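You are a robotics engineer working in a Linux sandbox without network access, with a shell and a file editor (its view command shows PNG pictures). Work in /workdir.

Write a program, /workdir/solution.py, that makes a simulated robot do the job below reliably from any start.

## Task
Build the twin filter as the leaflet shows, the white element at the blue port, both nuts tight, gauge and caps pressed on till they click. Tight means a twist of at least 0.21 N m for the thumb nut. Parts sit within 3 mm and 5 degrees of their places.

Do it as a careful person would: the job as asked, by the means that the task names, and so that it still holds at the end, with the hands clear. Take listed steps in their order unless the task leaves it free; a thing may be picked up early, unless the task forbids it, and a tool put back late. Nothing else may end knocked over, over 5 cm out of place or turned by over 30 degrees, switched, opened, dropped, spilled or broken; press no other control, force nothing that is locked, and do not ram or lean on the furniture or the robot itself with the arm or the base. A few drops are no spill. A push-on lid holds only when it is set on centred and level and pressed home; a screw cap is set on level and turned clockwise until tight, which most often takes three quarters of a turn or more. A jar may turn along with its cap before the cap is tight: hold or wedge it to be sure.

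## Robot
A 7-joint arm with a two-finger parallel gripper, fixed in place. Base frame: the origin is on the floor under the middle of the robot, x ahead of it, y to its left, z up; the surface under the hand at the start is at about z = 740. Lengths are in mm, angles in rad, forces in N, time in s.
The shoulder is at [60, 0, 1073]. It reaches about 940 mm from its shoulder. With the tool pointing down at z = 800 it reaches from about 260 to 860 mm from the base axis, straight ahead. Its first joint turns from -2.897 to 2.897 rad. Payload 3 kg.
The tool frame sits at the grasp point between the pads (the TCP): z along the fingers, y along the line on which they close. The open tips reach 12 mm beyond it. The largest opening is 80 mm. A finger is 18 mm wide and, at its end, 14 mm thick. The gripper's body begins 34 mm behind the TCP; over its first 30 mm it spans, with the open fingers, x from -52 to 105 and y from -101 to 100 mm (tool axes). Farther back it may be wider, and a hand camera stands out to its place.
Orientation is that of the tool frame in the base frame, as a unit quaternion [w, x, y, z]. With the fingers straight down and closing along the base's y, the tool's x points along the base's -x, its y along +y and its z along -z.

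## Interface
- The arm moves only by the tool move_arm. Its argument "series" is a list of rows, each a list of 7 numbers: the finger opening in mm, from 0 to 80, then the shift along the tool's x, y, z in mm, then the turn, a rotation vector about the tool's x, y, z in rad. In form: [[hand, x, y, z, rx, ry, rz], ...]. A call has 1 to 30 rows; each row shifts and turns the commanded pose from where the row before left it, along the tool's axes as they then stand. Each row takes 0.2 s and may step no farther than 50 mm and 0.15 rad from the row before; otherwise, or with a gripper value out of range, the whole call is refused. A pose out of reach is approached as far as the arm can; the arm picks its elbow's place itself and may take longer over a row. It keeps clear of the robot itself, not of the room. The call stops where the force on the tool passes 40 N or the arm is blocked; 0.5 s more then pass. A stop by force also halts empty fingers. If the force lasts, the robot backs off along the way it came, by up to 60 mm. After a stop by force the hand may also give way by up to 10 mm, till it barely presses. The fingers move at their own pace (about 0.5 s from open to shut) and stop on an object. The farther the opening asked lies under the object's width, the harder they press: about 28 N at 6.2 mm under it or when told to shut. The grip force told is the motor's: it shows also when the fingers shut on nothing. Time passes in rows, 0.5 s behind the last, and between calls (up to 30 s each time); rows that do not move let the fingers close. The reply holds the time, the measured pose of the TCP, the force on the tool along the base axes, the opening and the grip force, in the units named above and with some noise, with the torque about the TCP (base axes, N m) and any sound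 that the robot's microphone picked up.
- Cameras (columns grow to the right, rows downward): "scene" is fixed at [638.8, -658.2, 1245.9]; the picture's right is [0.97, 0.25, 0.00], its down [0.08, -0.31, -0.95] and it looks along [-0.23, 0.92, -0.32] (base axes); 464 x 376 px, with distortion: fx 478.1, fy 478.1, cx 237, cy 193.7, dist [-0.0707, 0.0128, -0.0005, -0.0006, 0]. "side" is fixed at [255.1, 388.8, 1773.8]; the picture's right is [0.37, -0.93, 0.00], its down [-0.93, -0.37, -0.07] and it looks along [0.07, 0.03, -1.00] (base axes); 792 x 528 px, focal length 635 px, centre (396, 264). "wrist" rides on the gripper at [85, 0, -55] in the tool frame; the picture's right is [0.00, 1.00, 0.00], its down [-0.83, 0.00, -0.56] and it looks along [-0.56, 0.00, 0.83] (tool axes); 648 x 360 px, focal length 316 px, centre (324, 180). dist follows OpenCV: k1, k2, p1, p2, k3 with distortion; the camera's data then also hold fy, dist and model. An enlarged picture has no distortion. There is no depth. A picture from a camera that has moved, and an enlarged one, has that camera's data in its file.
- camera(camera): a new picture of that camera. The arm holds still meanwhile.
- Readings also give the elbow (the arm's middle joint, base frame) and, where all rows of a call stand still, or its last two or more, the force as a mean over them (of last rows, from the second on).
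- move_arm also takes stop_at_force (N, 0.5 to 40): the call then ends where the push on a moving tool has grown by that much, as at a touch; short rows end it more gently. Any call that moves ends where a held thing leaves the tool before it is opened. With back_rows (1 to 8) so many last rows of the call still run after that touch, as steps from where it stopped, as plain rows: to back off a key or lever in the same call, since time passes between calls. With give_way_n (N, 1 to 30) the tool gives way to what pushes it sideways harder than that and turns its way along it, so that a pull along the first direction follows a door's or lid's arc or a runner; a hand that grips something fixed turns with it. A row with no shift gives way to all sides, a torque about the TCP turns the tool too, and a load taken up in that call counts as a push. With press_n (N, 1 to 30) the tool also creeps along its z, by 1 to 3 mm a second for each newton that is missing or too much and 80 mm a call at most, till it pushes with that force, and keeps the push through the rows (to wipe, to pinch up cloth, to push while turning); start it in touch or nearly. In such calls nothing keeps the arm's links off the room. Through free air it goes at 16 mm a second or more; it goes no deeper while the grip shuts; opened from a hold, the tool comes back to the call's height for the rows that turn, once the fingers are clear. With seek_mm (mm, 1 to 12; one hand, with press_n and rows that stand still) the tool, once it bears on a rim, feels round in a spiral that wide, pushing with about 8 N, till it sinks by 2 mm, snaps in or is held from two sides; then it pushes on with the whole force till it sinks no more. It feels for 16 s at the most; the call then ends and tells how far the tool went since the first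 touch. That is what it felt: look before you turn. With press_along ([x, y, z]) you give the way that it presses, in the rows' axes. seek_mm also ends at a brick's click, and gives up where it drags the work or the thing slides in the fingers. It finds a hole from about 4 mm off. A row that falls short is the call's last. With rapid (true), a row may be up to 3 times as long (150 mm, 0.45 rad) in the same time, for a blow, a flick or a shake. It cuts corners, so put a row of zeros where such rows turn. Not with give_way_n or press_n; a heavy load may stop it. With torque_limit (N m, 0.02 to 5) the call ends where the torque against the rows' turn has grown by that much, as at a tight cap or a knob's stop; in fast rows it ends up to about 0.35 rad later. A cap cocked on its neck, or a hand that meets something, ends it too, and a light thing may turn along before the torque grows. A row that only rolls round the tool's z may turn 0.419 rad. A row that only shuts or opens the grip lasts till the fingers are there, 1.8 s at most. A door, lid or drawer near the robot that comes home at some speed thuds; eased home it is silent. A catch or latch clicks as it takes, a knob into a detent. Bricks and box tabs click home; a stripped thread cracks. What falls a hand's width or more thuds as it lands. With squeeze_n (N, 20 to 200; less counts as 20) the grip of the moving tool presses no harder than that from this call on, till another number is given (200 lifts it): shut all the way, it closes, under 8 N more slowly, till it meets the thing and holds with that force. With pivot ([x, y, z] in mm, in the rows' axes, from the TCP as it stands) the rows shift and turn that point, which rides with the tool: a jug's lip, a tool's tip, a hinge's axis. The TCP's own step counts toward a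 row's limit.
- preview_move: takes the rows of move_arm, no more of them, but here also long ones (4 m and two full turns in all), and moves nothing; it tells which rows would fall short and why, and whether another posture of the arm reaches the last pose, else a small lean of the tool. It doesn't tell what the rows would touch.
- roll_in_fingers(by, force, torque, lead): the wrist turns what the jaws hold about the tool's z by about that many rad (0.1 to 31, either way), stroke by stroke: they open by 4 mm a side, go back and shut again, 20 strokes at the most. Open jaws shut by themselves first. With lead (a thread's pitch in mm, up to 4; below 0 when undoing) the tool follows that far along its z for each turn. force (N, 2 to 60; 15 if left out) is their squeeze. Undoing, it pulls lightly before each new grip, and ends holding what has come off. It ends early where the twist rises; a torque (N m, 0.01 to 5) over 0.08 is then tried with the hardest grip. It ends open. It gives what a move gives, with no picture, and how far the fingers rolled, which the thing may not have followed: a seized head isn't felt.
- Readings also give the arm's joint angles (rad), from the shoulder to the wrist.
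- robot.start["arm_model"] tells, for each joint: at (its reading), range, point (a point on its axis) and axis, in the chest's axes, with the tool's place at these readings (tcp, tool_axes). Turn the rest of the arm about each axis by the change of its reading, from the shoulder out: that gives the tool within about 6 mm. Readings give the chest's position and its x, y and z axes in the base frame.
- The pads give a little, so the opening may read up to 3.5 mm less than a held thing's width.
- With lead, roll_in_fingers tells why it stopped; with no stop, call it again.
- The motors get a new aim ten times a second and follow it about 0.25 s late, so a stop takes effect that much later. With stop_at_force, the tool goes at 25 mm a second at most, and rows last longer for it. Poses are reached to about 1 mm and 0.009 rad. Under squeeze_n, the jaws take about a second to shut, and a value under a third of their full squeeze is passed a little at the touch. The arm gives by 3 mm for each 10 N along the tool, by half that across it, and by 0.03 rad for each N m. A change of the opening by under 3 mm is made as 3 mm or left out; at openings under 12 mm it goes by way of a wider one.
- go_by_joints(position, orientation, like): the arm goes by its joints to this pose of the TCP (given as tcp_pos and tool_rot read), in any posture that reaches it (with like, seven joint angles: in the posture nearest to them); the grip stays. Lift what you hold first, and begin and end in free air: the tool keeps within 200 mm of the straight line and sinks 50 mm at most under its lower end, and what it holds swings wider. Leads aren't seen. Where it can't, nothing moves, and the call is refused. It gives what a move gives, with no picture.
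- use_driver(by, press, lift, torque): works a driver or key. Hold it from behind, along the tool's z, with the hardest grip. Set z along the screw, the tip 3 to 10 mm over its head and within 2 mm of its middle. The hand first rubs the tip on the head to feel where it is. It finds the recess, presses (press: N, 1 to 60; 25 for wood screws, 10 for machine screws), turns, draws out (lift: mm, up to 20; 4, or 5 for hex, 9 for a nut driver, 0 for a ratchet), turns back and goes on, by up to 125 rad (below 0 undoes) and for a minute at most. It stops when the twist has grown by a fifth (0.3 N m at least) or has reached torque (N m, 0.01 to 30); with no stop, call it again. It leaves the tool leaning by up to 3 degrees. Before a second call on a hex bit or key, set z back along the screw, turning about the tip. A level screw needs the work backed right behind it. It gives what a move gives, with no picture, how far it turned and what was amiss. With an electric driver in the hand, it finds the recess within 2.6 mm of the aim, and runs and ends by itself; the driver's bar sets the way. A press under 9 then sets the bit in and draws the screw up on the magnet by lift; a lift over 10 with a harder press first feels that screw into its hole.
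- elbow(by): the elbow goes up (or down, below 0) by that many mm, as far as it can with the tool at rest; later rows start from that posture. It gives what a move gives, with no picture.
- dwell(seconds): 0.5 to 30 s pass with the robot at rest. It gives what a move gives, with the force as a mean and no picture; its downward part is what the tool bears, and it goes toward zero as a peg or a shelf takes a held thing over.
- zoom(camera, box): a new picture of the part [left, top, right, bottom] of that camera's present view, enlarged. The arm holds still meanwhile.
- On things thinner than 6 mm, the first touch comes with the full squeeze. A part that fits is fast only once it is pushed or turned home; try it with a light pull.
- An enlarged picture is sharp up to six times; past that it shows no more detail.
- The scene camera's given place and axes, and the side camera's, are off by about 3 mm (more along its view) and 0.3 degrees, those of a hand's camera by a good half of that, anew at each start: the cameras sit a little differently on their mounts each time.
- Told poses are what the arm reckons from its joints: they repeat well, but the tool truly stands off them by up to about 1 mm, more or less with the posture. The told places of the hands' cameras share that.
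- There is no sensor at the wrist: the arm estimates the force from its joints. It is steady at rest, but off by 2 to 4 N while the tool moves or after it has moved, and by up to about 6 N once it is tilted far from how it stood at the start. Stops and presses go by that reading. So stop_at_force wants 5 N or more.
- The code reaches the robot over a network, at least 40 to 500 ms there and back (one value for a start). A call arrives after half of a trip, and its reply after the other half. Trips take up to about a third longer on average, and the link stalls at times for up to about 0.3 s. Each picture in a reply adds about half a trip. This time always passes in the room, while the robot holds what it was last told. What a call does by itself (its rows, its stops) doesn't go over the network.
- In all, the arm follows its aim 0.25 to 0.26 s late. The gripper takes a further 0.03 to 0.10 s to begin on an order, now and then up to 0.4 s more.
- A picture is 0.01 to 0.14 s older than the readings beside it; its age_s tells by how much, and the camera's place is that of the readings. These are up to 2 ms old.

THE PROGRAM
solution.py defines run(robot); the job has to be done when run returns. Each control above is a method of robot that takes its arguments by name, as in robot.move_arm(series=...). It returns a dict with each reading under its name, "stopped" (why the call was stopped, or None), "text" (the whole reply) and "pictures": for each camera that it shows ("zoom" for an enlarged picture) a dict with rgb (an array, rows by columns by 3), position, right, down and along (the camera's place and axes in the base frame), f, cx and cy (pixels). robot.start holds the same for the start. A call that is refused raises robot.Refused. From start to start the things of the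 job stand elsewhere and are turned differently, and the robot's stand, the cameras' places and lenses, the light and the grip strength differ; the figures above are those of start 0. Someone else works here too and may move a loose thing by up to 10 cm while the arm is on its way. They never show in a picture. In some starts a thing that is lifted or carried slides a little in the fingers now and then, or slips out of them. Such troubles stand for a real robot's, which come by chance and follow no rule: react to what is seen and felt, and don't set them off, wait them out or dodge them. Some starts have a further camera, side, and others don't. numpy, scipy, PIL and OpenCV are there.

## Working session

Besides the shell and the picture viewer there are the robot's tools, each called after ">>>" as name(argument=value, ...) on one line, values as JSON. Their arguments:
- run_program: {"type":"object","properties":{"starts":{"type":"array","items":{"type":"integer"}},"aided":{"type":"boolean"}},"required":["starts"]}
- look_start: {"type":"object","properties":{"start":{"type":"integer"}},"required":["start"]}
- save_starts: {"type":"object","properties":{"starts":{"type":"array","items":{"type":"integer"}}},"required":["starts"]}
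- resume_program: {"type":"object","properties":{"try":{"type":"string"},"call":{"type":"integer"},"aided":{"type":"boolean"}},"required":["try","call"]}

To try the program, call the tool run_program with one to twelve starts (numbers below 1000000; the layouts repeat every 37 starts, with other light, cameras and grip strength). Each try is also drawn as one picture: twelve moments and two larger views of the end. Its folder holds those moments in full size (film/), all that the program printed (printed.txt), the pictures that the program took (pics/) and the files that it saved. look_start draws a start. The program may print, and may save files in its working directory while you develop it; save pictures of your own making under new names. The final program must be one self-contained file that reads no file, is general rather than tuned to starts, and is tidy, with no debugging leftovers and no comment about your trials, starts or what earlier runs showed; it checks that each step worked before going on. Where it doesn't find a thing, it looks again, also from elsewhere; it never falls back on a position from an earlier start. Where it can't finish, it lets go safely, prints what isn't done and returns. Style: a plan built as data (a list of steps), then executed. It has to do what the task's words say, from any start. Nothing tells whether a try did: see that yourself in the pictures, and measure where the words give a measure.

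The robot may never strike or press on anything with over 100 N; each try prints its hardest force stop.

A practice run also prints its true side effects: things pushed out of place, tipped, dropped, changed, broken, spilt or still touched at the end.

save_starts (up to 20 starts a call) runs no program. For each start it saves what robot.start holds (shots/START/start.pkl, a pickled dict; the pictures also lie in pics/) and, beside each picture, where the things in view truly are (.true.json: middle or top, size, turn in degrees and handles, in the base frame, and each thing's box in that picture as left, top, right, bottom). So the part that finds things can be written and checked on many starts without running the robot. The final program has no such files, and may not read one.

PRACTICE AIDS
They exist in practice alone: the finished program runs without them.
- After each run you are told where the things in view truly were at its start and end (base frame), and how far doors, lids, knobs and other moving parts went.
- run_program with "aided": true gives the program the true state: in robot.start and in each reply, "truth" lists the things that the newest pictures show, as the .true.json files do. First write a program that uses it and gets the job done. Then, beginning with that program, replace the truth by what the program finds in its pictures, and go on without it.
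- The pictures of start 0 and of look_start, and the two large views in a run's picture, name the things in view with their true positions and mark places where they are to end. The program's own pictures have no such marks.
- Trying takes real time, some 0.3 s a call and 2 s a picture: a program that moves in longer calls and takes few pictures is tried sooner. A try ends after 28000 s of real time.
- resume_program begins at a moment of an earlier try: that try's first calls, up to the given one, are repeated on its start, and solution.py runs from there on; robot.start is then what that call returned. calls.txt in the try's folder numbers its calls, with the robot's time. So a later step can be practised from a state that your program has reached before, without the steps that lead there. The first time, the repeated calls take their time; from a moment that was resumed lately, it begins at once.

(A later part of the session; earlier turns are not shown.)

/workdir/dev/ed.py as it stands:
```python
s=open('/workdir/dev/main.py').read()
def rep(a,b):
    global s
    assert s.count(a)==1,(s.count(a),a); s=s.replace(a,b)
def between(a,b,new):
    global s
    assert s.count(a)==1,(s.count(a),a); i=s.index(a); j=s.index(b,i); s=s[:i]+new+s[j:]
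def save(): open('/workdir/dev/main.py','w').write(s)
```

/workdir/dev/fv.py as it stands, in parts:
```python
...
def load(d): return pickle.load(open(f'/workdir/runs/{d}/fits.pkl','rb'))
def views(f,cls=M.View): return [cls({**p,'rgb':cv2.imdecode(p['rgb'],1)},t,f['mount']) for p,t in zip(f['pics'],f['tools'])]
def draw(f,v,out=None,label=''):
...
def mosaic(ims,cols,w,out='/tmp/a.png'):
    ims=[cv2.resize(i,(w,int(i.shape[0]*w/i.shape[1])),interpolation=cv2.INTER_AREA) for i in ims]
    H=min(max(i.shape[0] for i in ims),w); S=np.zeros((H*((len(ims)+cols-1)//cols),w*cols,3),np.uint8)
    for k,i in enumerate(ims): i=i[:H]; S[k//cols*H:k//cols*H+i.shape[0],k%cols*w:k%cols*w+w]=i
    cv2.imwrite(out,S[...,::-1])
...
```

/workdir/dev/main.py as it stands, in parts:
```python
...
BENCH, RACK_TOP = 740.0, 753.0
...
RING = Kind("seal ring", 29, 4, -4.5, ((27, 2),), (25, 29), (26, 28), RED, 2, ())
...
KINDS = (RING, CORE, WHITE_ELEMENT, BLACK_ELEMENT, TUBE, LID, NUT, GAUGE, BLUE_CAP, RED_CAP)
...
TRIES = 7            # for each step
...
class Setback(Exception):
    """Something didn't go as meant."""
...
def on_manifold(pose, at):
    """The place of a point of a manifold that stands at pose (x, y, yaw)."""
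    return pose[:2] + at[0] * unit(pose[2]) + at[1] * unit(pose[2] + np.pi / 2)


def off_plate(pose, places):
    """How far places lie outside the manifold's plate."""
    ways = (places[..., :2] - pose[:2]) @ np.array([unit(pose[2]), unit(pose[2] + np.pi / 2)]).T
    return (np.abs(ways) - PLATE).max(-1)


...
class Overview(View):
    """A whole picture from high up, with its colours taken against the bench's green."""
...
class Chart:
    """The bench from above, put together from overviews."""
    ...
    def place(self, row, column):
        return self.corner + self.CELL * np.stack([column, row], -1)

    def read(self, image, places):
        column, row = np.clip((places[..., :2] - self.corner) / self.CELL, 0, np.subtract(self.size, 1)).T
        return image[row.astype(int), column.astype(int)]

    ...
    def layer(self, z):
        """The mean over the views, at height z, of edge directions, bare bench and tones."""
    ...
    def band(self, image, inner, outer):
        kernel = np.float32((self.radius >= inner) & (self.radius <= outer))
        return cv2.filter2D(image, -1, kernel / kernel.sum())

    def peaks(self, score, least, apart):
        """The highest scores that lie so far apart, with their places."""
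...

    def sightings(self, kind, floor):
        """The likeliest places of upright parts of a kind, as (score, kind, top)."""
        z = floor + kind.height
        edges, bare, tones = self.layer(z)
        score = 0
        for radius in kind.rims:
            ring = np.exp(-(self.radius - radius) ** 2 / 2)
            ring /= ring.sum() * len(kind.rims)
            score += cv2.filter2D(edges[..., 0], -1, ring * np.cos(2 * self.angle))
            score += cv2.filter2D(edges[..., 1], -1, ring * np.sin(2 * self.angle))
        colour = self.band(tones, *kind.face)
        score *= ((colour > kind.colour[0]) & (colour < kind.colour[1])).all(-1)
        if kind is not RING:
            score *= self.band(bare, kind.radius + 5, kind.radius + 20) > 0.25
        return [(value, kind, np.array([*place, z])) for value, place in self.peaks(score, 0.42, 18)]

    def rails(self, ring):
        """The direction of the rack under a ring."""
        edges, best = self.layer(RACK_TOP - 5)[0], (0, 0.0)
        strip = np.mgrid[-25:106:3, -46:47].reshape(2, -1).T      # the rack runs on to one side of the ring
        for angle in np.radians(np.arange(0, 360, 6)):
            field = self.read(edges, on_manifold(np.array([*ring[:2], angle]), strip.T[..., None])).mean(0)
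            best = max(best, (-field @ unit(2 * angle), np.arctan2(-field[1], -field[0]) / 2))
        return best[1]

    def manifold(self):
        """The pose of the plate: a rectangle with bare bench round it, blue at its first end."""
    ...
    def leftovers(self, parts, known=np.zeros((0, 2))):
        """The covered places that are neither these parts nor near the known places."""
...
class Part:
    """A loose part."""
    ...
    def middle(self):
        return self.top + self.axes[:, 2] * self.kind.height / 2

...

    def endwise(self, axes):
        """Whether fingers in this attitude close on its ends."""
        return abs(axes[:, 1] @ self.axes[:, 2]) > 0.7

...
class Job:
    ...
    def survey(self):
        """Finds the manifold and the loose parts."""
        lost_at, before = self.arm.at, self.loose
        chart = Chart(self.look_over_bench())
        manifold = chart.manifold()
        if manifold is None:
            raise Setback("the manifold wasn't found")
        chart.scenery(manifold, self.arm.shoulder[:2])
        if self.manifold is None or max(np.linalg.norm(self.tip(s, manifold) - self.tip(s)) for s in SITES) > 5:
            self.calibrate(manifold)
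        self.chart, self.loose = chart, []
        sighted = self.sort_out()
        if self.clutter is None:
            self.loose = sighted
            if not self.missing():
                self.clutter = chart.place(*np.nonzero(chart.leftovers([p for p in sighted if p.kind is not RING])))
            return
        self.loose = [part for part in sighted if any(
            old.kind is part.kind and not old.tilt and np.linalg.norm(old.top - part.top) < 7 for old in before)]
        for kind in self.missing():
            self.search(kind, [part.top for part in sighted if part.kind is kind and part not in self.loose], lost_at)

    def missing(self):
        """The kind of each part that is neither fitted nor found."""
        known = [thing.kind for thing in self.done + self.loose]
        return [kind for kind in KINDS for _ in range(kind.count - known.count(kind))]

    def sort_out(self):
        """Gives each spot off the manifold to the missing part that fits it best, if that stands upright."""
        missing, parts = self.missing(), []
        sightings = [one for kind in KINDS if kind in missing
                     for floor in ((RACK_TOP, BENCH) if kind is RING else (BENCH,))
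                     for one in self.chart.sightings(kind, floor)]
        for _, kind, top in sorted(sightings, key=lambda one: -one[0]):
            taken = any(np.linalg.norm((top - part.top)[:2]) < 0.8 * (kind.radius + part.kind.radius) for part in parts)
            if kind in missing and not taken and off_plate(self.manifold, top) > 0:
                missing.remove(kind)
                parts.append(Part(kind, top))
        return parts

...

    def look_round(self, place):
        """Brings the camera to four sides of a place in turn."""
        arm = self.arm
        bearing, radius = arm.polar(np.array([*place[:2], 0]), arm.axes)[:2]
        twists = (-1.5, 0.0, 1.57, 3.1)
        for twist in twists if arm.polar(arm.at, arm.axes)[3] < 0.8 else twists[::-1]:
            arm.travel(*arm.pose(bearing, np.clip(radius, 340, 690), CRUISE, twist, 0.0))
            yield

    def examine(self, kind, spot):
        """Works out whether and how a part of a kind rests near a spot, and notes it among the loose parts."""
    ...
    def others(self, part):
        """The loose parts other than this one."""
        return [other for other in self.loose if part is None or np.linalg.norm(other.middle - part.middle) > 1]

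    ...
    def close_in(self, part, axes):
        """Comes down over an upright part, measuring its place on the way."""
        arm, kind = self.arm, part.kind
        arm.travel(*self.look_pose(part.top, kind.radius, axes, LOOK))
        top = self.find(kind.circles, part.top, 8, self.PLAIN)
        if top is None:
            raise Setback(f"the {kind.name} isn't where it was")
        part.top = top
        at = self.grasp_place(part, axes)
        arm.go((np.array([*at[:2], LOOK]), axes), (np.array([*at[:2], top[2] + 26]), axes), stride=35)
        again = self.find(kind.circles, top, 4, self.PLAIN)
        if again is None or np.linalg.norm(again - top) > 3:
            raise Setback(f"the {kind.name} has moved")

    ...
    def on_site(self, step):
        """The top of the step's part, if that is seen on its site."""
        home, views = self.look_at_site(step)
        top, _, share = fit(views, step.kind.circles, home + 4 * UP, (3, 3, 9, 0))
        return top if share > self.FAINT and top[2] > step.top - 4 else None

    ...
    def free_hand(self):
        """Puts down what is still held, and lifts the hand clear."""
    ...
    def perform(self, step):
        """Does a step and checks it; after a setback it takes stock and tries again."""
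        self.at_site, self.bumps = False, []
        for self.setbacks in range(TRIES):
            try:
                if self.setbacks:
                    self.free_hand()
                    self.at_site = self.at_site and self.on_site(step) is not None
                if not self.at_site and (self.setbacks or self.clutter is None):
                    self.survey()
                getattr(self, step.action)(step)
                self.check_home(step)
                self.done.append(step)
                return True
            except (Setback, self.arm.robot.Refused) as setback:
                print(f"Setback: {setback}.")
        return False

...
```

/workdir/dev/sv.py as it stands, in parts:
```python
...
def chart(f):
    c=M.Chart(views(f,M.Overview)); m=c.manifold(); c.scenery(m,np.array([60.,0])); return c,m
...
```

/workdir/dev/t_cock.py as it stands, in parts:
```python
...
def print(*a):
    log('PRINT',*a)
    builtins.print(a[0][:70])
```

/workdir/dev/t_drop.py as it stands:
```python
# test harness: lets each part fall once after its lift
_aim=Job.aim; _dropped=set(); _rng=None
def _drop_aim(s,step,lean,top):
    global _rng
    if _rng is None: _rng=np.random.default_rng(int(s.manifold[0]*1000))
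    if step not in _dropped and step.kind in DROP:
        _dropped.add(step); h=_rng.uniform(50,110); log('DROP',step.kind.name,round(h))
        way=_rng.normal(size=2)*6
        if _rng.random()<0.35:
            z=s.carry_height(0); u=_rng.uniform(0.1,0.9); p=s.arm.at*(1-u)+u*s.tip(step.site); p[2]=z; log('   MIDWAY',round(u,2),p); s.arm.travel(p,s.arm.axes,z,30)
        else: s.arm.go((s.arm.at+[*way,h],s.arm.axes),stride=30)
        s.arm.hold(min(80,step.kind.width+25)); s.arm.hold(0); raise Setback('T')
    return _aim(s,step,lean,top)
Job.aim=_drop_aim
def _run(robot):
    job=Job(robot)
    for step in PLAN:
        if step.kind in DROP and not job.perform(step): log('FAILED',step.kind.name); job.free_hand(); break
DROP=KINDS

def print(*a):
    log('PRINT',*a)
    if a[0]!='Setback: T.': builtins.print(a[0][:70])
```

View /tmp/a.png

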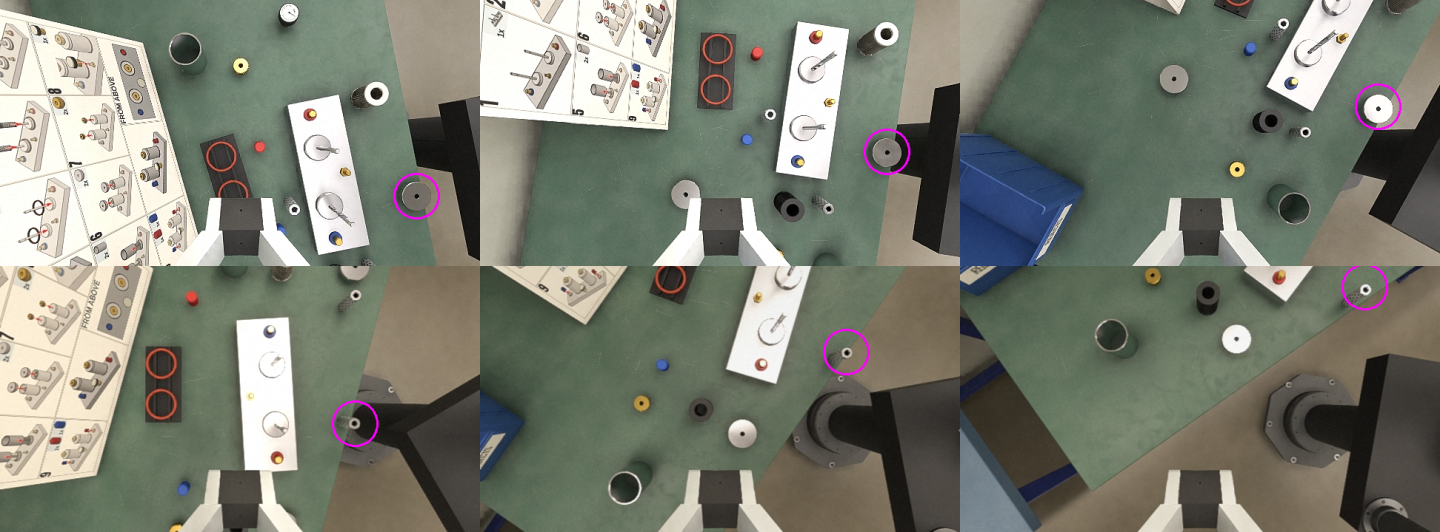

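```bash
cd /workdir/runs; cat > ../dev/t6.py <<'E'
from fv import *
import collections,re
cv2.setNumThreads(1)
D=collections.defaultdict(list)
for d in sys.argv[1:]:
    f=load(d)[0]
    V=[];g=None
    for p,t in zip(f['pics'],f['tools']):
        v=M.Overview({**p,'rgb':cv2.imdecode(p['rgb'],1)},t,np.zeros(6),g); g=v.green; V.append(v)
    c=M.Chart(V); man=c.manifold()
    S=[one for kind in M.KINDS for fl in ((M.RACK_TOP,M.BENCH) if kind is M.RING else (M.BENCH,)) for one in c.sightings(kind,fl)]
    miss=[k for k in M.KINDS for _ in range(k.count)]; parts=[]
    for sc,k,top in sorted(S,key=lambda o:-o[0]):
        tk=[p for p in parts if np.linalg.norm((top-p[2])[:2])<0.8*(k.radius+p[1].radius)]
        if M.off_plate(man,top)>0 and k in miss and not tk: miss.remove(k); parts.append((sc,k,top))
    for sc,k,top in sorted(parts,key=lambda p:p[2][2]):
        e,bare,tones=c.layer(top[2]); b=c.read(c.band(bare,k.radius+5,k.radius+20),top); col=c.read(c.band(tones,*k.face),top)
        m=np.minimum(col-k.colour[0],np.array(k.colour[1])-col)
        D[k.name].append([b,*m])
        if k is not M.RING and (b<0.4 or m.min()<0.02): print(d,k.name,'sc %.2f bare %.2f'%(sc,b),col,m)
for k,v in D.items(): print(k,np.sort(np.array(v),0)[:2].T.round(2).tolist())
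E
python ../dev/t6.py 018_* 019_* 020_* 021_* 022_* 027_*
```

```text
Still running in the background as job /tmp/bash_jobs.1000/34f9bf30b433 (pid 6714).
```

```bash
cat /tmp/bash_jobs.1000/34f9bf30b433/stdout /tmp/bash_jobs.1000/34f9bf30b433/stderr
```

```text
lid [[0.64, 0.64], [0.77, 0.78], [0.05, 0.06], [0.12, 0.12]]
seal ring [[0.47, 0.48], [inf, inf], [0.14, 0.14], [0.41, 0.42]]
thumb nut [[0.91, 0.98], [0.32, 0.33], [0.07, 0.12], [0.03, 0.09]]
blue cap [[0.87, 0.93], [inf, inf], [inf, inf], [0.39, 0.41]]
red cap [[0.92, 0.94], [inf, inf], [0.31, 0.33], [0.57, 0.59]]
gauge [[0.94, 0.94], [0.23, 0.28], [0.06, 0.07], [0.13, 0.13]]
white element [[0.69, 0.7], [0.31, 0.35], [0.06, 0.06], [0.13, 0.13]]
support core [[0.43, 0.61], [0.71, 0.84], [0.04, 0.04], [0.16, 0.16]]
black element [[0.72, 0.73], [0.34, 0.34], [0.06, 0.07], [0.18, 0.18]]
tube [[0.69, 0.7], [0.3, 0.38], [0.09, 0.1], [0.22, 0.22]]
```

```bash
cd /workdir/dev; python - <<'E'
from ed import *
between("    def sightings(self, kind, floor):","    def rails",'''    def sightings(self, kind, floor, leeway):
        """The likeliest places of upright parts of a kind, as (score, top); leeway eases the tests."""
        z = floor + kind.height
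        edges, bare, tones = self.layer(z)
        score = 0
        for radius in kind.rims:
            ring = np.exp(-(self.radius - radius) ** 2 / 2)
            ring /= ring.sum() * len(kind.rims)
            score += cv2.filter2D(edges[..., 0], -1, ring * np.cos(2 * self.angle))
            score += cv2.filter2D(edges[..., 1], -1, ring * np.sin(2 * self.angle))
        colour = self.band(tones, *kind.face)
        score *= ((colour + leeway / 2 > kind.colour[0]) & (colour - leeway / 2 < kind.colour[1])).all(-1)
        if kind is not RING:
            score *= self.band(bare, kind.radius + 5, kind.radius + 20) > 0.25 - leeway
        return [(value, np.array([*place, z])) for value, place in self.peaks(score, 0.42 - leeway, 18)]

''')
between("        sighted = self.sort_out()","    def missing",'''        self.loose = self.sort_out()
        if self.clutter is None:
            self.clutter = chart.place(*np.nonzero(chart.leftovers([p for p in self.loose if p.kind is not RING])))
            if self.missing():
                raise Setback(f"no {self.missing()[0].name} was found")
            return
        self.loose = [part for part in self.loose if any(
            old.kind is part.kind and not old.tilt and np.linalg.norm(old.top - part.top) < 7 for old in before)]
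        for kind in self.missing():
            self.search(kind, lost_at)

''')
between("    def sort_out(self):","    def look_round",'''    def sightings(self, kinds):
        """What looks like an upright part of these kinds off the manifold, the likeliest first."""
        found = [(score, Part(kind, top)) for kind in KINDS if kind in kinds
                 for floor in ((RACK_TOP, BENCH) if kind is RING else (BENCH,))
                 for score, top in self.chart.sightings(kind, floor, 0.025 * max(0, self.setbacks - 1))]
        return [part for _, part in sorted(found, key=lambda one: -one[0]) if off_plate(self.manifold, part.top) > 0]

    def sort_out(self):
        """Gives each spot to the missing part that fits it best."""
        missing, parts = self.missing(), []
        for part in self.sightings(missing):
            if part.kind in missing and not any(part.overlaps(other) for other in parts):
                missing.remove(part.kind)
                parts.append(part)
        return parts

    def search(self, kind, lost_at):
        """Looks for a part that has moved or fallen: at its sightings, at new things on the bench, on the plate."""
        def distance(spot):
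            return np.linalg.norm(spot[:2] - lost_at[:2])
        sighted = [part.top for part in self.sightings([kind]) if not any(map(part.overlaps, self.loose))]
        new = self.chart.band(np.float32(self.chart.leftovers(self.loose, self.clutter)), 0, 14)
        new = sorted((place for _, place in self.chart.peaks(new, 0.2, 45)), key=distance)
        sighted, new = ([spot for spot in spots if np.linalg.norm(spot[:2] - self.arm.shoulder[:2]) < 920]
                        for spots in (sighted, new))
        plate = sorted((on_manifold(self.manifold, (x, 0)) for x in (-108, -36, 36, 108)), key=distance)
        for spot in sighted[:2] + new[:4] + plate:
            if all(np.linalg.norm(spot[:2] - part.middle[:2]) > 12 for part in self.loose) and self.examine(kind, spot):
                return

''')
rep('''    def endwise(self, axes):''','''    def overlaps(self, other):
        return np.linalg.norm((self.middle - other.middle)[:2]) < 0.8 * (self.kind.radius + other.kind.radius)

    def endwise(self, axes):''')
rep('''        if top is None:
            raise Setback(f"the {kind.name} isn't where it was")
''','''        if top is None:
            self.loose = self.others(part)
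            raise Setback(f"the {kind.name} isn't where it was")
''')
rep('''        for self.setbacks in range(TRIES):
            try:
                if self.setbacks:
                    self.free_hand()
                    self.at_site = self.at_site and self.on_site(step) is not None
                if not self.at_site and (self.setbacks or self.clutter is None):
''','''        for setbacks in range(TRIES):
            self.setbacks = setbacks
            try:
                if setbacks:
                    self.free_hand()
                    self.at_site = self.at_site and self.on_site(step) is not None
                if not self.at_site and (setbacks or self.chart is None):
''')
rep('''        for self.setbacks in range(TRIES):
            with suppress''','''        for setbacks in range(TRIES):
            self.setbacks = setbacks
            with suppress''')
save()
E
awk 'length>120{print FILENAME": "FNR": "length}' main.py; sed -n '/def survey/,/def missing/p' main.py
```

```text
    def survey(self):
        """Finds the manifold and the loose parts."""
        lost_at, before = self.arm.at, self.loose
        chart = Chart(self.look_over_bench())
        manifold = chart.manifold()
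        if manifold is None:
            raise Setback("the manifold wasn't found")
        chart.scenery(manifold, self.arm.shoulder[:2])
        if self.manifold is None or max(np.linalg.norm(self.tip(s, manifold) - self.tip(s)) for s in SITES) > 5:
            self.calibrate(manifold)
        self.chart, self.loose = chart, []
        self.loose = self.sort_out()
        if self.clutter is None:
            self.clutter = chart.place(*np.nonzero(chart.leftovers([p for p in self.loose if p.kind is not RING])))
            if self.missing():
                raise Setback(f"no {self.missing()[0].name} was found")
            return
        self.loose = [part for part in self.loose if any(
            old.kind is part.kind and not old.tilt and np.linalg.norm(old.top - part.top) < 7 for old in before)]
        for kind in self.missing():
            self.search(kind, lost_at)

    def missing(self):
```

```bash
cd /workdir/dev; python - <<'E'
from ed import *
rep('''        self.loose = self.sort_out()
        if self.clutter is None:
            self.clutter = chart.place(*np.nonzero(chart.leftovers([p for p in self.loose if p.kind is not RING])))
''','''        sighted = self.sort_out()
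        if self.clutter is None:
            self.loose = sighted
            self.clutter = chart.place(*np.nonzero(chart.leftovers([p for p in sighted if p.kind is not RING])))
''')
rep("self.loose = [part for part in self.loose if any(","self.loose = [part for part in sighted if any(")
save()
E
cat main.py hooks.py t_drop.py > ../solution.py; echo "cv2.setNumThreads(1)" >> ../solution.py
```

```text
(no output)
```

>>> run_program(starts=[76,90,81,84], aided=true)

```text
start 76: the program ran to its end; ended at 1631 s after 788 calls; force stops 0; side effects: none; picture: runs/028_start76/film.png
truly, at the start (base frame, mm): filter manifold middle [414.0, 462.0, 802.0], turned -44.0 degrees; seal ring middle [508.0, 618.0, 755.0], turned -46.0 degrees; support core middle [493.0, 540.0, 767.0], turned -45.0 degrees; white filter element middle [533.0, 266.0, 767.0], turned 86.0 degrees; polished tube middle [92.0, 660.0, 775.0], turned -46.0 degrees; tube lid middle [320.0, 389.0, 748.0], turned -143.0 degrees; seal ring middle [563.0, 562.0, 755.0], turned -46.0 degrees; support core middle [621.0, 431.0, 767.0], turned -36.0 degrees; black filter element middle [228.0, 605.0, 767.0], turned 119.0 degrees; polished tube middle [388.0, 332.0, 775.0], turned -40.0 degrees; tube lid middle [778.0, 309.0, 748.0], turned 90.0 degrees; thumb nut middle [256.0, 687.0, 749.0], turned -129.0 degrees; blue port cap middle [418.0, 677.0, 751.0], turned -157.0 degrees; thumb nut middle [709.0, 465.0, 749.0], turned 132.0 degrees; red port cap middle [576.0, 470.0, 751.0], turned -180.0 degrees; pressure gauge middle [586.0, 356.0, 756.0], turned 58.0 degrees
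truly, at the end (base frame, mm): filter manifold middle [414.0, 462.0, 802.0], turned -44.0 degrees; seal ring middle [462.0, 433.0, 768.0], turned -114.0 degrees; support core middle [461.0, 433.0, 805.0], turned -15.0 degrees; white filter element middle [382.0, 510.0, 805.0], turned 24.0 degrees; polished tube middle [382.0, 509.0, 805.0], turned -102.0 degrees; tube lid middle [320.0, 389.0, 748.0], turned -143.0 degrees; seal ring middle [382.0, 509.0, 768.0], turned -37.0 degrees; support core middle [383.0, 509.0, 805.0], turned -8.0 degrees; black filter element middle [461.0, 433.0, 805.0], turned 123.0 degrees; polished tube middle [134.0, 131.0, 81.0], turned -52.0 degrees; tube lid middle [778.0, 309.0, 748.0], turned 90.0 degrees; thumb nut middle [256.0, 687.0, 749.0], turned -129.0 degrees; blue port cap middle [418.0, 677.0, 751.0], turned -157.0 degrees; thumb nut middle [709.0, 465.0, 749.0], turned 132.0 degrees; red port cap middle [576.0, 470.0, 751.0], turned -180.0 degrees; pressure gauge middle [586.0, 356.0, 756.0], turned 58.0 degrees
Setback: the white element has moved.
Setback: no tube was found.
Setback: no tube was found.
Setback: no tube was found.
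Setback: no tube was found.
Setback: no tube was found.
Setback: no tube was found.
Setback: no tube was found.

start 90: the program ran to its end; ended at 601 s after 284 calls; force stops 0; side effects: none; picture: runs/028_start90/film.png
truly, at the start (base frame, mm): filter manifold middle [357.0, 440.0, 802.0], turned 157.0 degrees; seal ring middle [549.0, 501.0, 755.0], turned -43.0 degrees; support core middle [386.0, 645.0, 767.0], turned -49.0 degrees; white filter element middle [559.0, 356.0, 767.0], turned -114.0 degrees; polished tube middle [149.0, 806.0, 775.0], turned -102.0 degrees; tube lid middle [380.0, 769.0, 748.0], turned 2.0 degrees; seal ring middle [606.0, 448.0, 755.0], turned -43.0 degrees; support core middle [615.0, 568.0, 767.0], turned -101.0 degrees; black filter element middle [206.0, 614.0, 767.0], turned -34.0 degrees; polished tube middle [513.0, 228.0, 775.0], turned -67.0 degrees; tube lid middle [702.0, 195.0, 748.0], turned -19.0 degrees; thumb nut middle [434.0, 570.0, 749.0], turned 50.0 degrees; blue port cap middle [479.0, 657.0, 751.0], turned -177.0 degrees; thumb nut middle [665.0, 368.0, 749.0], turned 97.0 degrees; red port cap middle [725.0, 452.0, 751.0], turned 53.0 degrees; pressure gauge middle [774.0, 357.0, 756.0], turned 97.0 degrees
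truly, at the end (base frame, mm): filter manifold middle [357.0, 440.0, 802.0], turned 157.0 degrees; seal ring middle [558.0, 536.0, 749.0], turned -29.0 degrees; support core middle [386.0, 645.0, 767.0], turned -49.0 degrees; white filter element middle [559.0, 356.0, 767.0], turned -114.0 degrees; polished tube middle [149.0, 806.0, 775.0], turned -102.0 degrees; tube lid middle [380.0, 769.0, 748.0], turned 2.0 degrees; seal ring middle [403.0, 407.0, 768.0], turned 9.0 degrees; support core middle [615.0, 568.0, 767.0], turned -101.0 degrees; black filter element middle [206.0, 614.0, 767.0], turned -34.0 degrees; polished tube middle [513.0, 228.0, 775.0], turned -67.0 degrees; tube lid middle [702.0, 195.0, 748.0], turned -19.0 degrees; thumb nut middle [434.0, 570.0, 749.0], turned 50.0 degrees; blue port cap middle [479.0, 657.0, 751.0], turned -177.0 degrees; thumb nut middle [665.0, 368.0, 749.0], turned 97.0 degrees; red port cap middle [725.0, 452.0, 751.0], turned 53.0 degrees; pressure gauge middle [774.0, 357.0, 756.0], turned 97.0 degrees
Setback: the fingers met something over the seal ring.
Setback: the fingers met something over the seal ring.
Setback: the fingers met something over the seal ring.
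Setback: the fingers met something over the seal ring.
Setback: the fingers met something over the seal ring.
Setback: the fingers met something over the seal ring.

start 81: the program ran to its end; ended at 2018 s after 1065 calls; force stops 0; side effects: none; picture: runs/028_start81/film.png
truly, at the start (base frame, mm): filter manifold middle [358.0, 379.0, 802.0], turned -43.0 degrees; seal ring middle [477.0, 552.0, 755.0], turned -77.0 degrees; support core middle [132.0, 445.0, 767.0], turned 141.0 degrees; white filter element middle [451.0, 144.0, 767.0], turned 53.0 degrees; polished tube middle [167.0, 654.0, 775.0], turned -141.0 degrees; tube lid middle [182.0, 373.0, 748.0], turned -19.0 degrees; seal ring middle [495.0, 476.0, 755.0], turned -77.0 degrees; support core middle [549.0, 299.0, 767.0], turned 147.0 degrees; black filter element middle [192.0, 492.0, 767.0], turned 71.0 degrees; polished tube middle [514.0, 61.0, 775.0], turned 70.0 degrees; tube lid middle [761.0, 281.0, 748.0], turned 66.0 degrees; thumb nut middle [371.0, 647.0, 749.0], turned -88.0 degrees; blue port cap middle [354.0, 570.0, 751.0], turned 125.0 degrees; thumb nut middle [621.0, 49.0, 749.0], turned 32.0 degrees; red port cap middle [640.0, 259.0, 751.0], turned 172.0 degrees; pressure gauge middle [742.0, 136.0, 756.0], turned 51.0 degrees
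truly, at the end (base frame, mm): filter manifold middle [358.0, 379.0, 802.0], turned -43.0 degrees; seal ring middle [407.0, 349.0, 768.0], turned -176.0 degrees; support core middle [407.0, 351.0, 805.0], turned 143.0 degrees; white filter element middle [328.0, 425.0, 805.0], turned 100.0 degrees; polished tube middle [327.0, 425.0, 805.0], turned -169.0 degrees; tube lid middle [378.0, 677.0, 758.0], turned -101.0 degrees; seal ring middle [326.0, 425.0, 768.0], turned -24.0 degrees; support core middle [327.0, 425.0, 805.0], turned 162.0 degrees; black filter element middle [408.0, 352.0, 805.0], turned 101.0 degrees; polished tube middle [406.0, 351.0, 805.0], turned -120.0 degrees; tube lid middle [327.0, 425.0, 841.0], turned 104.0 degrees; thumb nut middle [369.0, 646.0, 749.0], turned -84.0 degrees; blue port cap middle [354.0, 570.0, 751.0], turned 125.0 degrees; thumb nut middle [621.0, 49.0, 749.0], turned 32.0 degrees; red port cap middle [640.0, 259.0, 751.0], turned 172.0 degrees; pressure gauge middle [742.0, 136.0, 756.0], turned 51.0 degrees
Setback: something is in the way of the black element.
Setback: something is in the way of the black element.
Setback: the black element has moved.
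Setback: the arm didn't get through (stopped in row 8: the held thing 
Setback: the arm didn't get through (stopped in row 4: the held thing 
Setback: no lid was found.
Setback: no lid was found.
Setback: no lid was found.
Setback: no lid was found.
Setback: no lid was found.

start 84: the program ran to its end; ended at 492 s after 207 calls; force stops 0; side effects: none; picture: runs/028_start84/film.png
truly, at the start (base frame, mm): filter manifold middle [326.0, 372.0, 802.0], turned -53.0 degrees; seal ring middle [376.0, 501.0, 755.0], turned -41.0 degrees; support core middle [145.0, 373.0, 767.0], turned 166.0 degrees; white filter element middle [477.0, 193.0, 767.0], turned 105.0 degrees; polished tube middle [83.0, 710.0, 775.0], turned 130.0 degrees; tube lid middle [8.0, 577.0, 748.0], turned 155.0 degrees; seal ring middle [435.0, 449.0, 755.0], turned -41.0 degrees; support core middle [578.0, 171.0, 767.0], turned 17.0 degrees; black filter element middle [170.0, 614.0, 767.0], turned -115.0 degrees; polished tube middle [702.0, 112.0, 775.0], turned 153.0 degrees; tube lid middle [594.0, 353.0, 748.0], turned 83.0 degrees; thumb nut middle [370.0, 668.0, 749.0], turned -139.0 degrees; blue port cap middle [332.0, 591.0, 751.0], turned -111.0 degrees; thumb nut middle [544.0, 223.0, 749.0], turned 130.0 degrees; red port cap middle [509.0, 493.0, 751.0], turned 32.0 degrees; pressure gauge middle [713.0, 289.0, 756.0], turned 126.0 degrees
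truly, at the end (base frame, mm): filter manifold middle [326.0, 372.0, 802.0], turned -53.0 degrees; seal ring middle [377.0, 466.0, 752.0], turned -65.0 degrees; support core middle [145.0, 373.0, 767.0], turned 166.0 degrees; white filter element middle [477.0, 193.0, 767.0], turned 105.0 degrees; polished tube middle [83.0, 710.0, 775.0], turned 130.0 degrees; tube lid middle [8.0, 577.0, 748.0], turned 155.0 degrees; seal ring middle [434.0, 451.0, 755.0], turned -41.0 degrees; support core middle [578.0, 171.0, 767.0], turned 17.0 degrees; black filter element middle [170.0, 614.0, 767.0], turned -115.0 degrees; polished tube middle [702.0, 112.0, 775.0], turned 153.0 degrees; tube lid middle [594.0, 353.0, 748.0], turned 83.0 degrees; thumb nut middle [370.0, 668.0, 749.0], turned -139.0 degrees; blue port cap middle [332.0, 591.0, 751.0], turned -111.0 degrees; thumb nut middle [544.0, 223.0, 749.0], turned 130.0 degrees; red port cap middle [509.0, 493.0, 751.0], turned 32.0 degrees; pressure gauge middle [713.0, 289.0, 756.0], turned 126.0 degrees
Setback: the seal ring can't be taken where it is.
Setback: the seal ring can't be taken where it is.
Setback: the seal ring can't be taken where it is.
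Setback: the seal ring can't be taken where it is.
Setback: the seal ring can't be taken where it is.
Setback: the seal ring can't be taken where it is.
```

```bash
cd /workdir/runs; awk '/STEP.*ring stud at the red/{p=1} p' 028_start90/log.txt | grep -v "fit \|survey" | cut -c1-210 | sed -n 8,40p; echo; grep -v "fit \|survey" 028_start84/log.txt | cut -c1-210 | sed -n 8,24p; echo; grep "EXAMINE lid" 028_start81/log.txt | cut -c1-230 | head -8
```

```text
 194.8    #115 move  [492.  509.6 891.5] F [0.8, 0.2, -0.9] gap 29.3  {'heard': 'thud'}
 196.0    #116 move  [492.1 509.6 891.5] F [0.8, 0.1, -0.8] gap 0.0  
 196.0 PRINT Setback: T.
 197.3    #117 move  [492.  509.6 891.5] F [0.8, 0.1, -0.8] gap 8.0  
 250.7   EXAMINE seal ring [559. 535.] {0.0: 0.53, 0.1: 0.85, 0.3: 0.9, 0.4: 0.78, 0.5: 0.56} -> (array([558.7, 535. , 750.7]), 0.3, 1.56) truth d [-0.7   1.02] z [737.0, 760.0] tilt 166 cpu 2
 250.7   att r/twist/lean [751.01   0.76   0.3 ] room -4.0
 262.8    #144 move {'stop_at_force': 5} [586.  537.5 766. ] F [0.6, -0.7, -0.3] gap 16.0 stopped in row 4: the force on the tool changed by 
 262.8 PRINT Setback: the fingers met something over the seal ring.
 264.1    #145 move  [585.8 536.5 766.3] F [0.1, 0.1, -0.8] gap 23.9  
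 312.8   EXAMINE seal ring [560. 538.] {0.0: 0.52, 0.1: 0.84, 0.3: 0.9, 0.4: 0.78, 0.5: 0.57} -> (array([558.6, 535. , 750.7]), 0.3, 1.56) truth d [-0.58  1.  ] z [737.0, 760.0] tilt 166 cpu 2
 312.8   att r/twist/lean [750.94   0.76   0.3 ] room -4.1
 324.6    #170 move {'stop_at_force': 5} [586.3 537.5 766.4] F [1.8, -0.8, -1.0] gap 16.0 stopped in row 4: the force on the tool changed by 
 324.6 PRINT Setback: the fingers met something over the seal ring.
 325.9    #171 move  [585.2 536.6 766.7] F [0.1, 0.1, 0.2] gap 23.9  
 379.0   EXAMINE seal ring [560. 536.] {0.0: 0.53, 0.1: 0.84, 0.3: 0.9, 0.4: 0.79, 0.5: 0.57} -> (array([558.8, 535. , 750.7]), 0.3, 1.56) truth d [-0.8   1.04] z [737.0, 760.0] tilt 166 cpu 3
 379.0   att r/twist/lean [751.07   0.76   0.3 ] room -4.5
 391.6    #198 move {'stop_at_force': 5} [586.4 537.2 766.6] F [0.0, -0.2, -0.8] gap 16.0 stopped in row 4: the force on the tool changed by 
 391.6 PRINT Setback: the fingers met something over the seal ring.
 392.9    #199 move  [586.2 536.8 766.6] F [0.3, -0.2, -0.3] gap 23.9  
 446.8   EXAMINE seal ring [560. 537.] {0.0: 0.52, 0.1: 0.83, 0.3: 0.9, 0.4: 0.78, 0.5: 0.55} -> (array([558.4, 535.2, 750.7]), 0.3, 1.56) truth d [-0.45  0.8 ] z [737.0, 760.0] tilt 166 cpu 2
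 446.8   att r/twist/lean [751.     0.76   0.3 ] room -4.7
 455.5    #225 go_b {'q0': [-1.155, 0.424, 2.058, 2.299, -0.426, 1.087, 1.829], 'q': [0.62, -0.19, 0.195, 2.313, 0.045, 1.014, 1.47]} [ 387.2  351.7 1059.8] F [0.5, -0.7, -0.5] gap 0.0  
 464.6    #228 move {'stop_at_force': 5} [586.7 537.  766.3] F [0.2, 0.3, 0.7] gap 16.0 stopped in row 4: the force on the tool changed by 
 464.6 PRINT Setback: the fingers met something over the seal ring.
 465.7    #229 move  [585.5 536.1 766.6] F [-0.7, -0.2, -1.1] gap 23.9  
 515.4   EXAMINE seal ring [559. 535.] {0.0: 0.49, 0.1: 0.82, 0.3: 0.91, 0.4: 0.79, 0.5: 0.56} -> (array([558.7, 535.1, 750.7]), 0.3, 1.56) truth d [-0.72  0.94] z [737.0, 760.0] tilt 166 cpu 3
 515.4   att r/twist/lean [751.08   0.76   0.3 ] room -4.7
 528.3    #254 move {'stop_at_force': 5} [586.7 537.4 766.5] F [0.2, -0.3, 0.1] gap 16.0 stopped in row 4: the force on the tool changed by 
 528.3 PRINT Setback: the fingers met something over the seal ring.
 529.6    #255 move  [585.7 536.9 766.4] F [-0.3, -0.1, -1.4] gap 23.9  
 586.3   EXAMINE seal ring [559. 537.] {0.0: 0.52, 0.1: 0.84, 0.3: 0.9, 0.4: 0.78, 0.5: 0.57} -> (array([558.8, 535.1, 750.7]), 0.3, 1.56) truth d [-0.8   0.89] z [737.0, 760.0] tilt 166 cpu 2
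 586.3   att r/twist/lean [751.17   0.76   0.3 ] room -4.7
 597.8    #282 move {'stop_at_force': 5} [586.  538.1 766.2] F [-0.1, 0.4, 0.8] gap 16.0 stopped in row 4: the force on the tool changed by 

  84.0   grasped [-0.69 26.8   4.08] lean -0.00 top z 757.0 truth d [ 1.05 -0.09] z [753.0, 758.0] tilt 0
  84.0 DROP seal ring 57
  84.0    MIDWAY 0.68 [319.88 455.38 892.  ]
  88.4    #50 move  [319.1 455.3 892.2] F [0.4, 1.4, 1.1] gap 29.4  {'heard': 'thud'}
  89.8    #51 move  [319.1 455.3 892.2] F [0.4, 1.4, 1.2] gap 0.0  
  89.8 PRINT Setback: T.
  91.2    #52 move  [319.1 455.3 892.2] F [0.4, 1.4, 1.2] gap 8.1  
 147.0   EXAMINE seal ring [377. 468.] {0.0: 0.51, 0.1: 0.73, 0.3: 0.9, 0.4: 0.93, 0.5: 0.82} -> (array([376.2, 466.1, 752.8]), 0.4, 3.9) truth d [ 0.79 -0.14] z [737.0, 767.0] tilt 160 cpu 2
 147.0   att r/twist/lean [567.01   2.88   0.4 ] room -16.8
 147.0 PRINT Setback: the seal ring can't be taken where it is.
 150.4    #77 move  [377.3 467.4 955.4] F [-0.6, 1.1, 0.2] gap 8.1  
 211.3   EXAMINE seal ring [374. 467.] {0.0: 0.52, 0.1: 0.74, 0.3: 0.9, 0.4: 0.93, 0.5: 0.82} -> (array([376.1, 466.1, 752.6]), 0.4, 3.9) truth d [ 0.88 -0.14] z [737.0, 767.0] tilt 160 cpu 2
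 211.3   att r/twist/lean [566.97   2.88   0.4 ] room -16.8
 211.3 PRINT Setback: the seal ring can't be taken where it is.
 214.9    #102 move  [373.3 467.3 955.2] F [-0.4, 0.7, 0.7] gap 8.1  
 275.6   EXAMINE seal ring [375. 468.] {0.0: 0.52, 0.1: 0.73, 0.3: 0.9, 0.4: 0.93, 0.5: 0.81} -> (array([376.3, 466.2, 752.6]), 0.4, 3.9) truth d [ 0.74 -0.23] z [737.0, 767.0] tilt 160 cpu 2
 275.6   att r/twist/lean [567.12   2.88   0.4 ] room -16.8

1182.4   EXAMINE lid [762. 271.] {0.0: 0.58, 3.1: 0.21, 1.6: 0.12} -> (array([762.4, 271.2, 748. ]), 0.0, 0.0) truth d [-0.38 -0.22] z [740.0, 756.0] tilt 0 cpu 4
1277.8   EXAMINE lid [186. 374.] {0.0: 0.46, 3.1: 0.17, 1.6: 0.11} -> (array([185.2, 375. , 748. ]), 0.0, 0.0) truth d [-0.19 -0.01] z [740.0, 756.0] tilt 0 cpu 5
1374.0   EXAMINE lid [382. 680.] {0.0: 0.21, 3.1: 0.18, 1.6: 0.17} -> None truth d [-3.58 -2.52] z [739.0, 777.0] tilt 157 cpu 4
1389.7   EXAMINE lid [385. 355.] {0.0: 0.11, 3.1: 0.09, 1.6: 0.16} -> None truth d [-58.43  70.47] z [833.0, 849.0] tilt 0 cpu 5
1406.0   EXAMINE lid [333. 404.] {0.0: 0.05, 3.1: 0.04, 1.6: 0.13} -> None truth d [-5.77 21.37] z [833.0, 849.0] tilt 0 cpu 4
1421.8   EXAMINE lid [438. 305.] {0.0: 0.09, 3.1: 0.08, 1.6: 0.13} -> None truth d [-111.1   119.56] z [833.0, 849.0] tilt 0 cpu 5
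1438.7   EXAMINE lid [280. 453.] {0.0: 0.1, 3.1: 0.08, 1.6: 0.13} -> None truth d [ 46.9  -27.72] z [833.0, 849.0] tilt 0 cpu 5
1498.6   EXAMINE lid [732. 479.] {0.0: 0.07, 3.1: 0.07, 1.6: 0.14} -> None truth d [-353.89  197.88] z [739.0, 777.0] tilt 157 cpu 5
```

```bash
cd /workdir/dev; python - <<'E'
from fv import *
ims=[]
for d,kind,p,k in (('028_start90','seal ring',[558,536],-1),('028_start84','seal ring',[377,466],0),('028_start81','lid',[378,677],-1)):
    F=[f for f in load(d) if f['who']=='examine' and f['kind']==kind and np.linalg.norm(f['spot'][:2]-p)<50]
    f=F[k]; print(d,len(F),f['truth'])
    ims+=[draw(f,v) for v in views(f)][:4]
mosaic(ims,4,400)
E
```

```text
028_start90 7 [{'name': 'seal ring', 'centre': [558.0, 536.0, 749.0], 'size': [58.0, 58.0, 4.0], 'yaw': -29.0, 'tilt': 166, 'foot_top_z': [737.0, 760.0]}, {'name': 'seal ring', 'centre': [403.0, 407.0, 768.0], 'size': [58.0, 58.0, 4.0], 'yaw': 9.0, 'tilt': 0, 'foot_top_z': [766.0, 770.0]}]
028_start84 6 [{'name': 'seal ring', 'centre': [377.0, 466.0, 752.0], 'size': [58.0, 58.0, 4.0], 'yaw': -65.0, 'tilt': 160, 'foot_top_z': [737.0, 767.0]}, {'name': 'seal ring', 'centre': [434.0, 451.0, 755.0], 'size': [58.0, 58.0, 4.0], 'yaw': -41.0, 'tilt': 0, 'foot_top_z': [753.0, 757.0]}]
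028_start81 7 [{'name': 'tube lid', 'centre': [378.0, 677.0, 758.0], 'size': [56.0, 56.0, 16.0], 'yaw': -101.0, 'tilt': 157, 'foot_top_z': [739.0, 777.0]}, {'name': 'tube lid', 'centre': [327.0, 425.0, 841.0], 'size': [56.0, 56.0, 16.0], 'yaw': 104.0, 'tilt': 0, 'foot_top_z': [833.0, 849.0]}]
```

View /tmp/a.png

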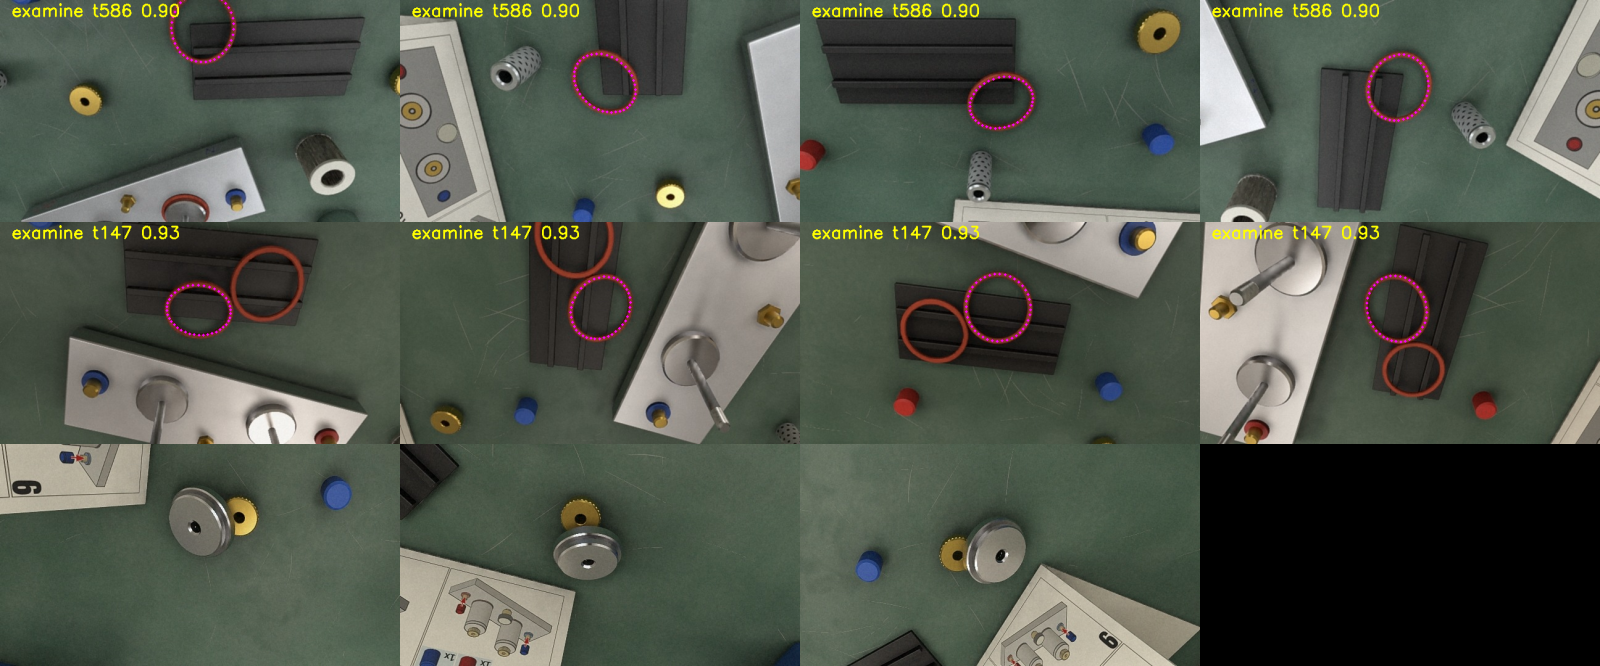

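```bash
cd /workdir/runs; awk '/STEP.*black element/{p=1} /STEP.*tube/{p=0} p' 028_start81/log.txt | grep -v "fit \|survey" | cut -c1-200 | sed -n 10,36p
```

```text
 573.3    #341 move  [184.  495.5 854.7] F [0.8, -0.2, 1.1] gap 8.0  
 623.5   EXAMINE black element [ 24. 465.] {0.0: 0.05, 1.6: 0.47} -> (array([ 19.6, 454.7, 760. ]), 1.57, 1.53) truth d [-0.59  0.29] z [734.0, 786.0] tilt 91 cpu 3
 623.5   att r/twist/lean [473.87  -0.12   0.8 ] room 19.3
 623.5   att r/twist/lean [439.14  -0.13  -0.5 ] room -44.9
 623.5   att r/twist/lean [439.14  -0.13  -0.3 ] room -24.3
 623.5   att r/twist/lean [439.14  -0.13   0.  ] room 5.2
 630.6    #367 go_b {'q0': [0.426, -0.471, 1.127, 2.292, 0.473, 1.114, 1.131], 'q': [1.581, -0.19, 0.066, 2.316, 0.014, 1.011, 1.492]} [  21.9  478.7 1059.9] F [0.3, -1.3, 0.6] gap 0.0  
 638.8    #369 move {'stop_at_force': 12} [ 20.6 471.8 760.6] F [1.1, -0.7, 1.5] gap 54.2  
 640.6    #370 move  [ 20.3 471.8 760.6] F [1.2, -0.5, 1.8] gap 40.3  
 640.6   grasped [-7.63  0.   -7.09] lean -0.76 top z 760.0 truth d [ 0.3 -0.7] z [735.0, 786.0] tilt 91
 640.6   att r/twist/lean [580.    -1.42  -0.76] room 23.9
 649.5    #373 move {'stop_at_force': 12} [ 20.3 578.6 854.2] F [-0.7, 0.2, 1.5] gap 40.3  
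 649.5    SHORT #373 row 2 (row 2: the arm would meet the robot's body; short by 8.0 mm and 0.0 rad) [2.538, 0.648, -0.771, 2.089, -0.529, 0.688, 2.077]
 649.5 PRINT Setback: something is in the way of the black element.
 649.5   att r/twist/lean [580.    -1.35  -0.76] room 18.1
 655.6    #375 move {'stop_at_force': 12} [ 19.7 578.4 847. ] F [-1.4, -0.4, 1.6] gap 40.3  
 655.6    SHORT #375 row 3 (row 3: the arm would meet the robot's body; short by 8.0 mm and 0.0 rad) [2.524, 0.646, -0.759, 2.108, -0.592, 0.637, 2.086]
 655.6 PRINT Setback: something is in the way of the black element.
 655.6   att r/twist/lean [640.    -1.25  -0.76] room 15.5
 664.1    #377 move {'stop_at_force': 12} [ -9.5 636.4 796.2] F [-1.4, -0.7, 1.5] gap 40.2  
 666.2    #378 move {'stop_at_force': 6} [ -9.9 636.8 785.5] F [-1.6, -0.4, 0.4] gap 40.2 stopped in row 8: the force on the tool changed by 
 667.4    #379 move  [ -9.9 636.9 785.5] F [-1.5, 0.0, 0.1] gap 51.2  
 681.5   EXAMINE black element [-10. 636.] {0.0: 0.67, 1.6: 0.11} -> (array([ -9.6, 637.2, 767.5]), 0.0, 0.0) truth d [-0.45 -0.19] z [740.0, 795.0] tilt 180 cpu 3
 686.0    #389 move  [ -9.1 635.5 954.6] F [-0.1, -1.4, 0.6] gap 59.2  
 707.7   att r/twist/lean [639.7    2.58   0.  ] room 31.2
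 726.2 PRINT Setback: the black element has moved.
 728.0    #410 move  [ -9.8 637.1 821.6] F [0.4, -1.6, 0.4] gap 61.9  
```

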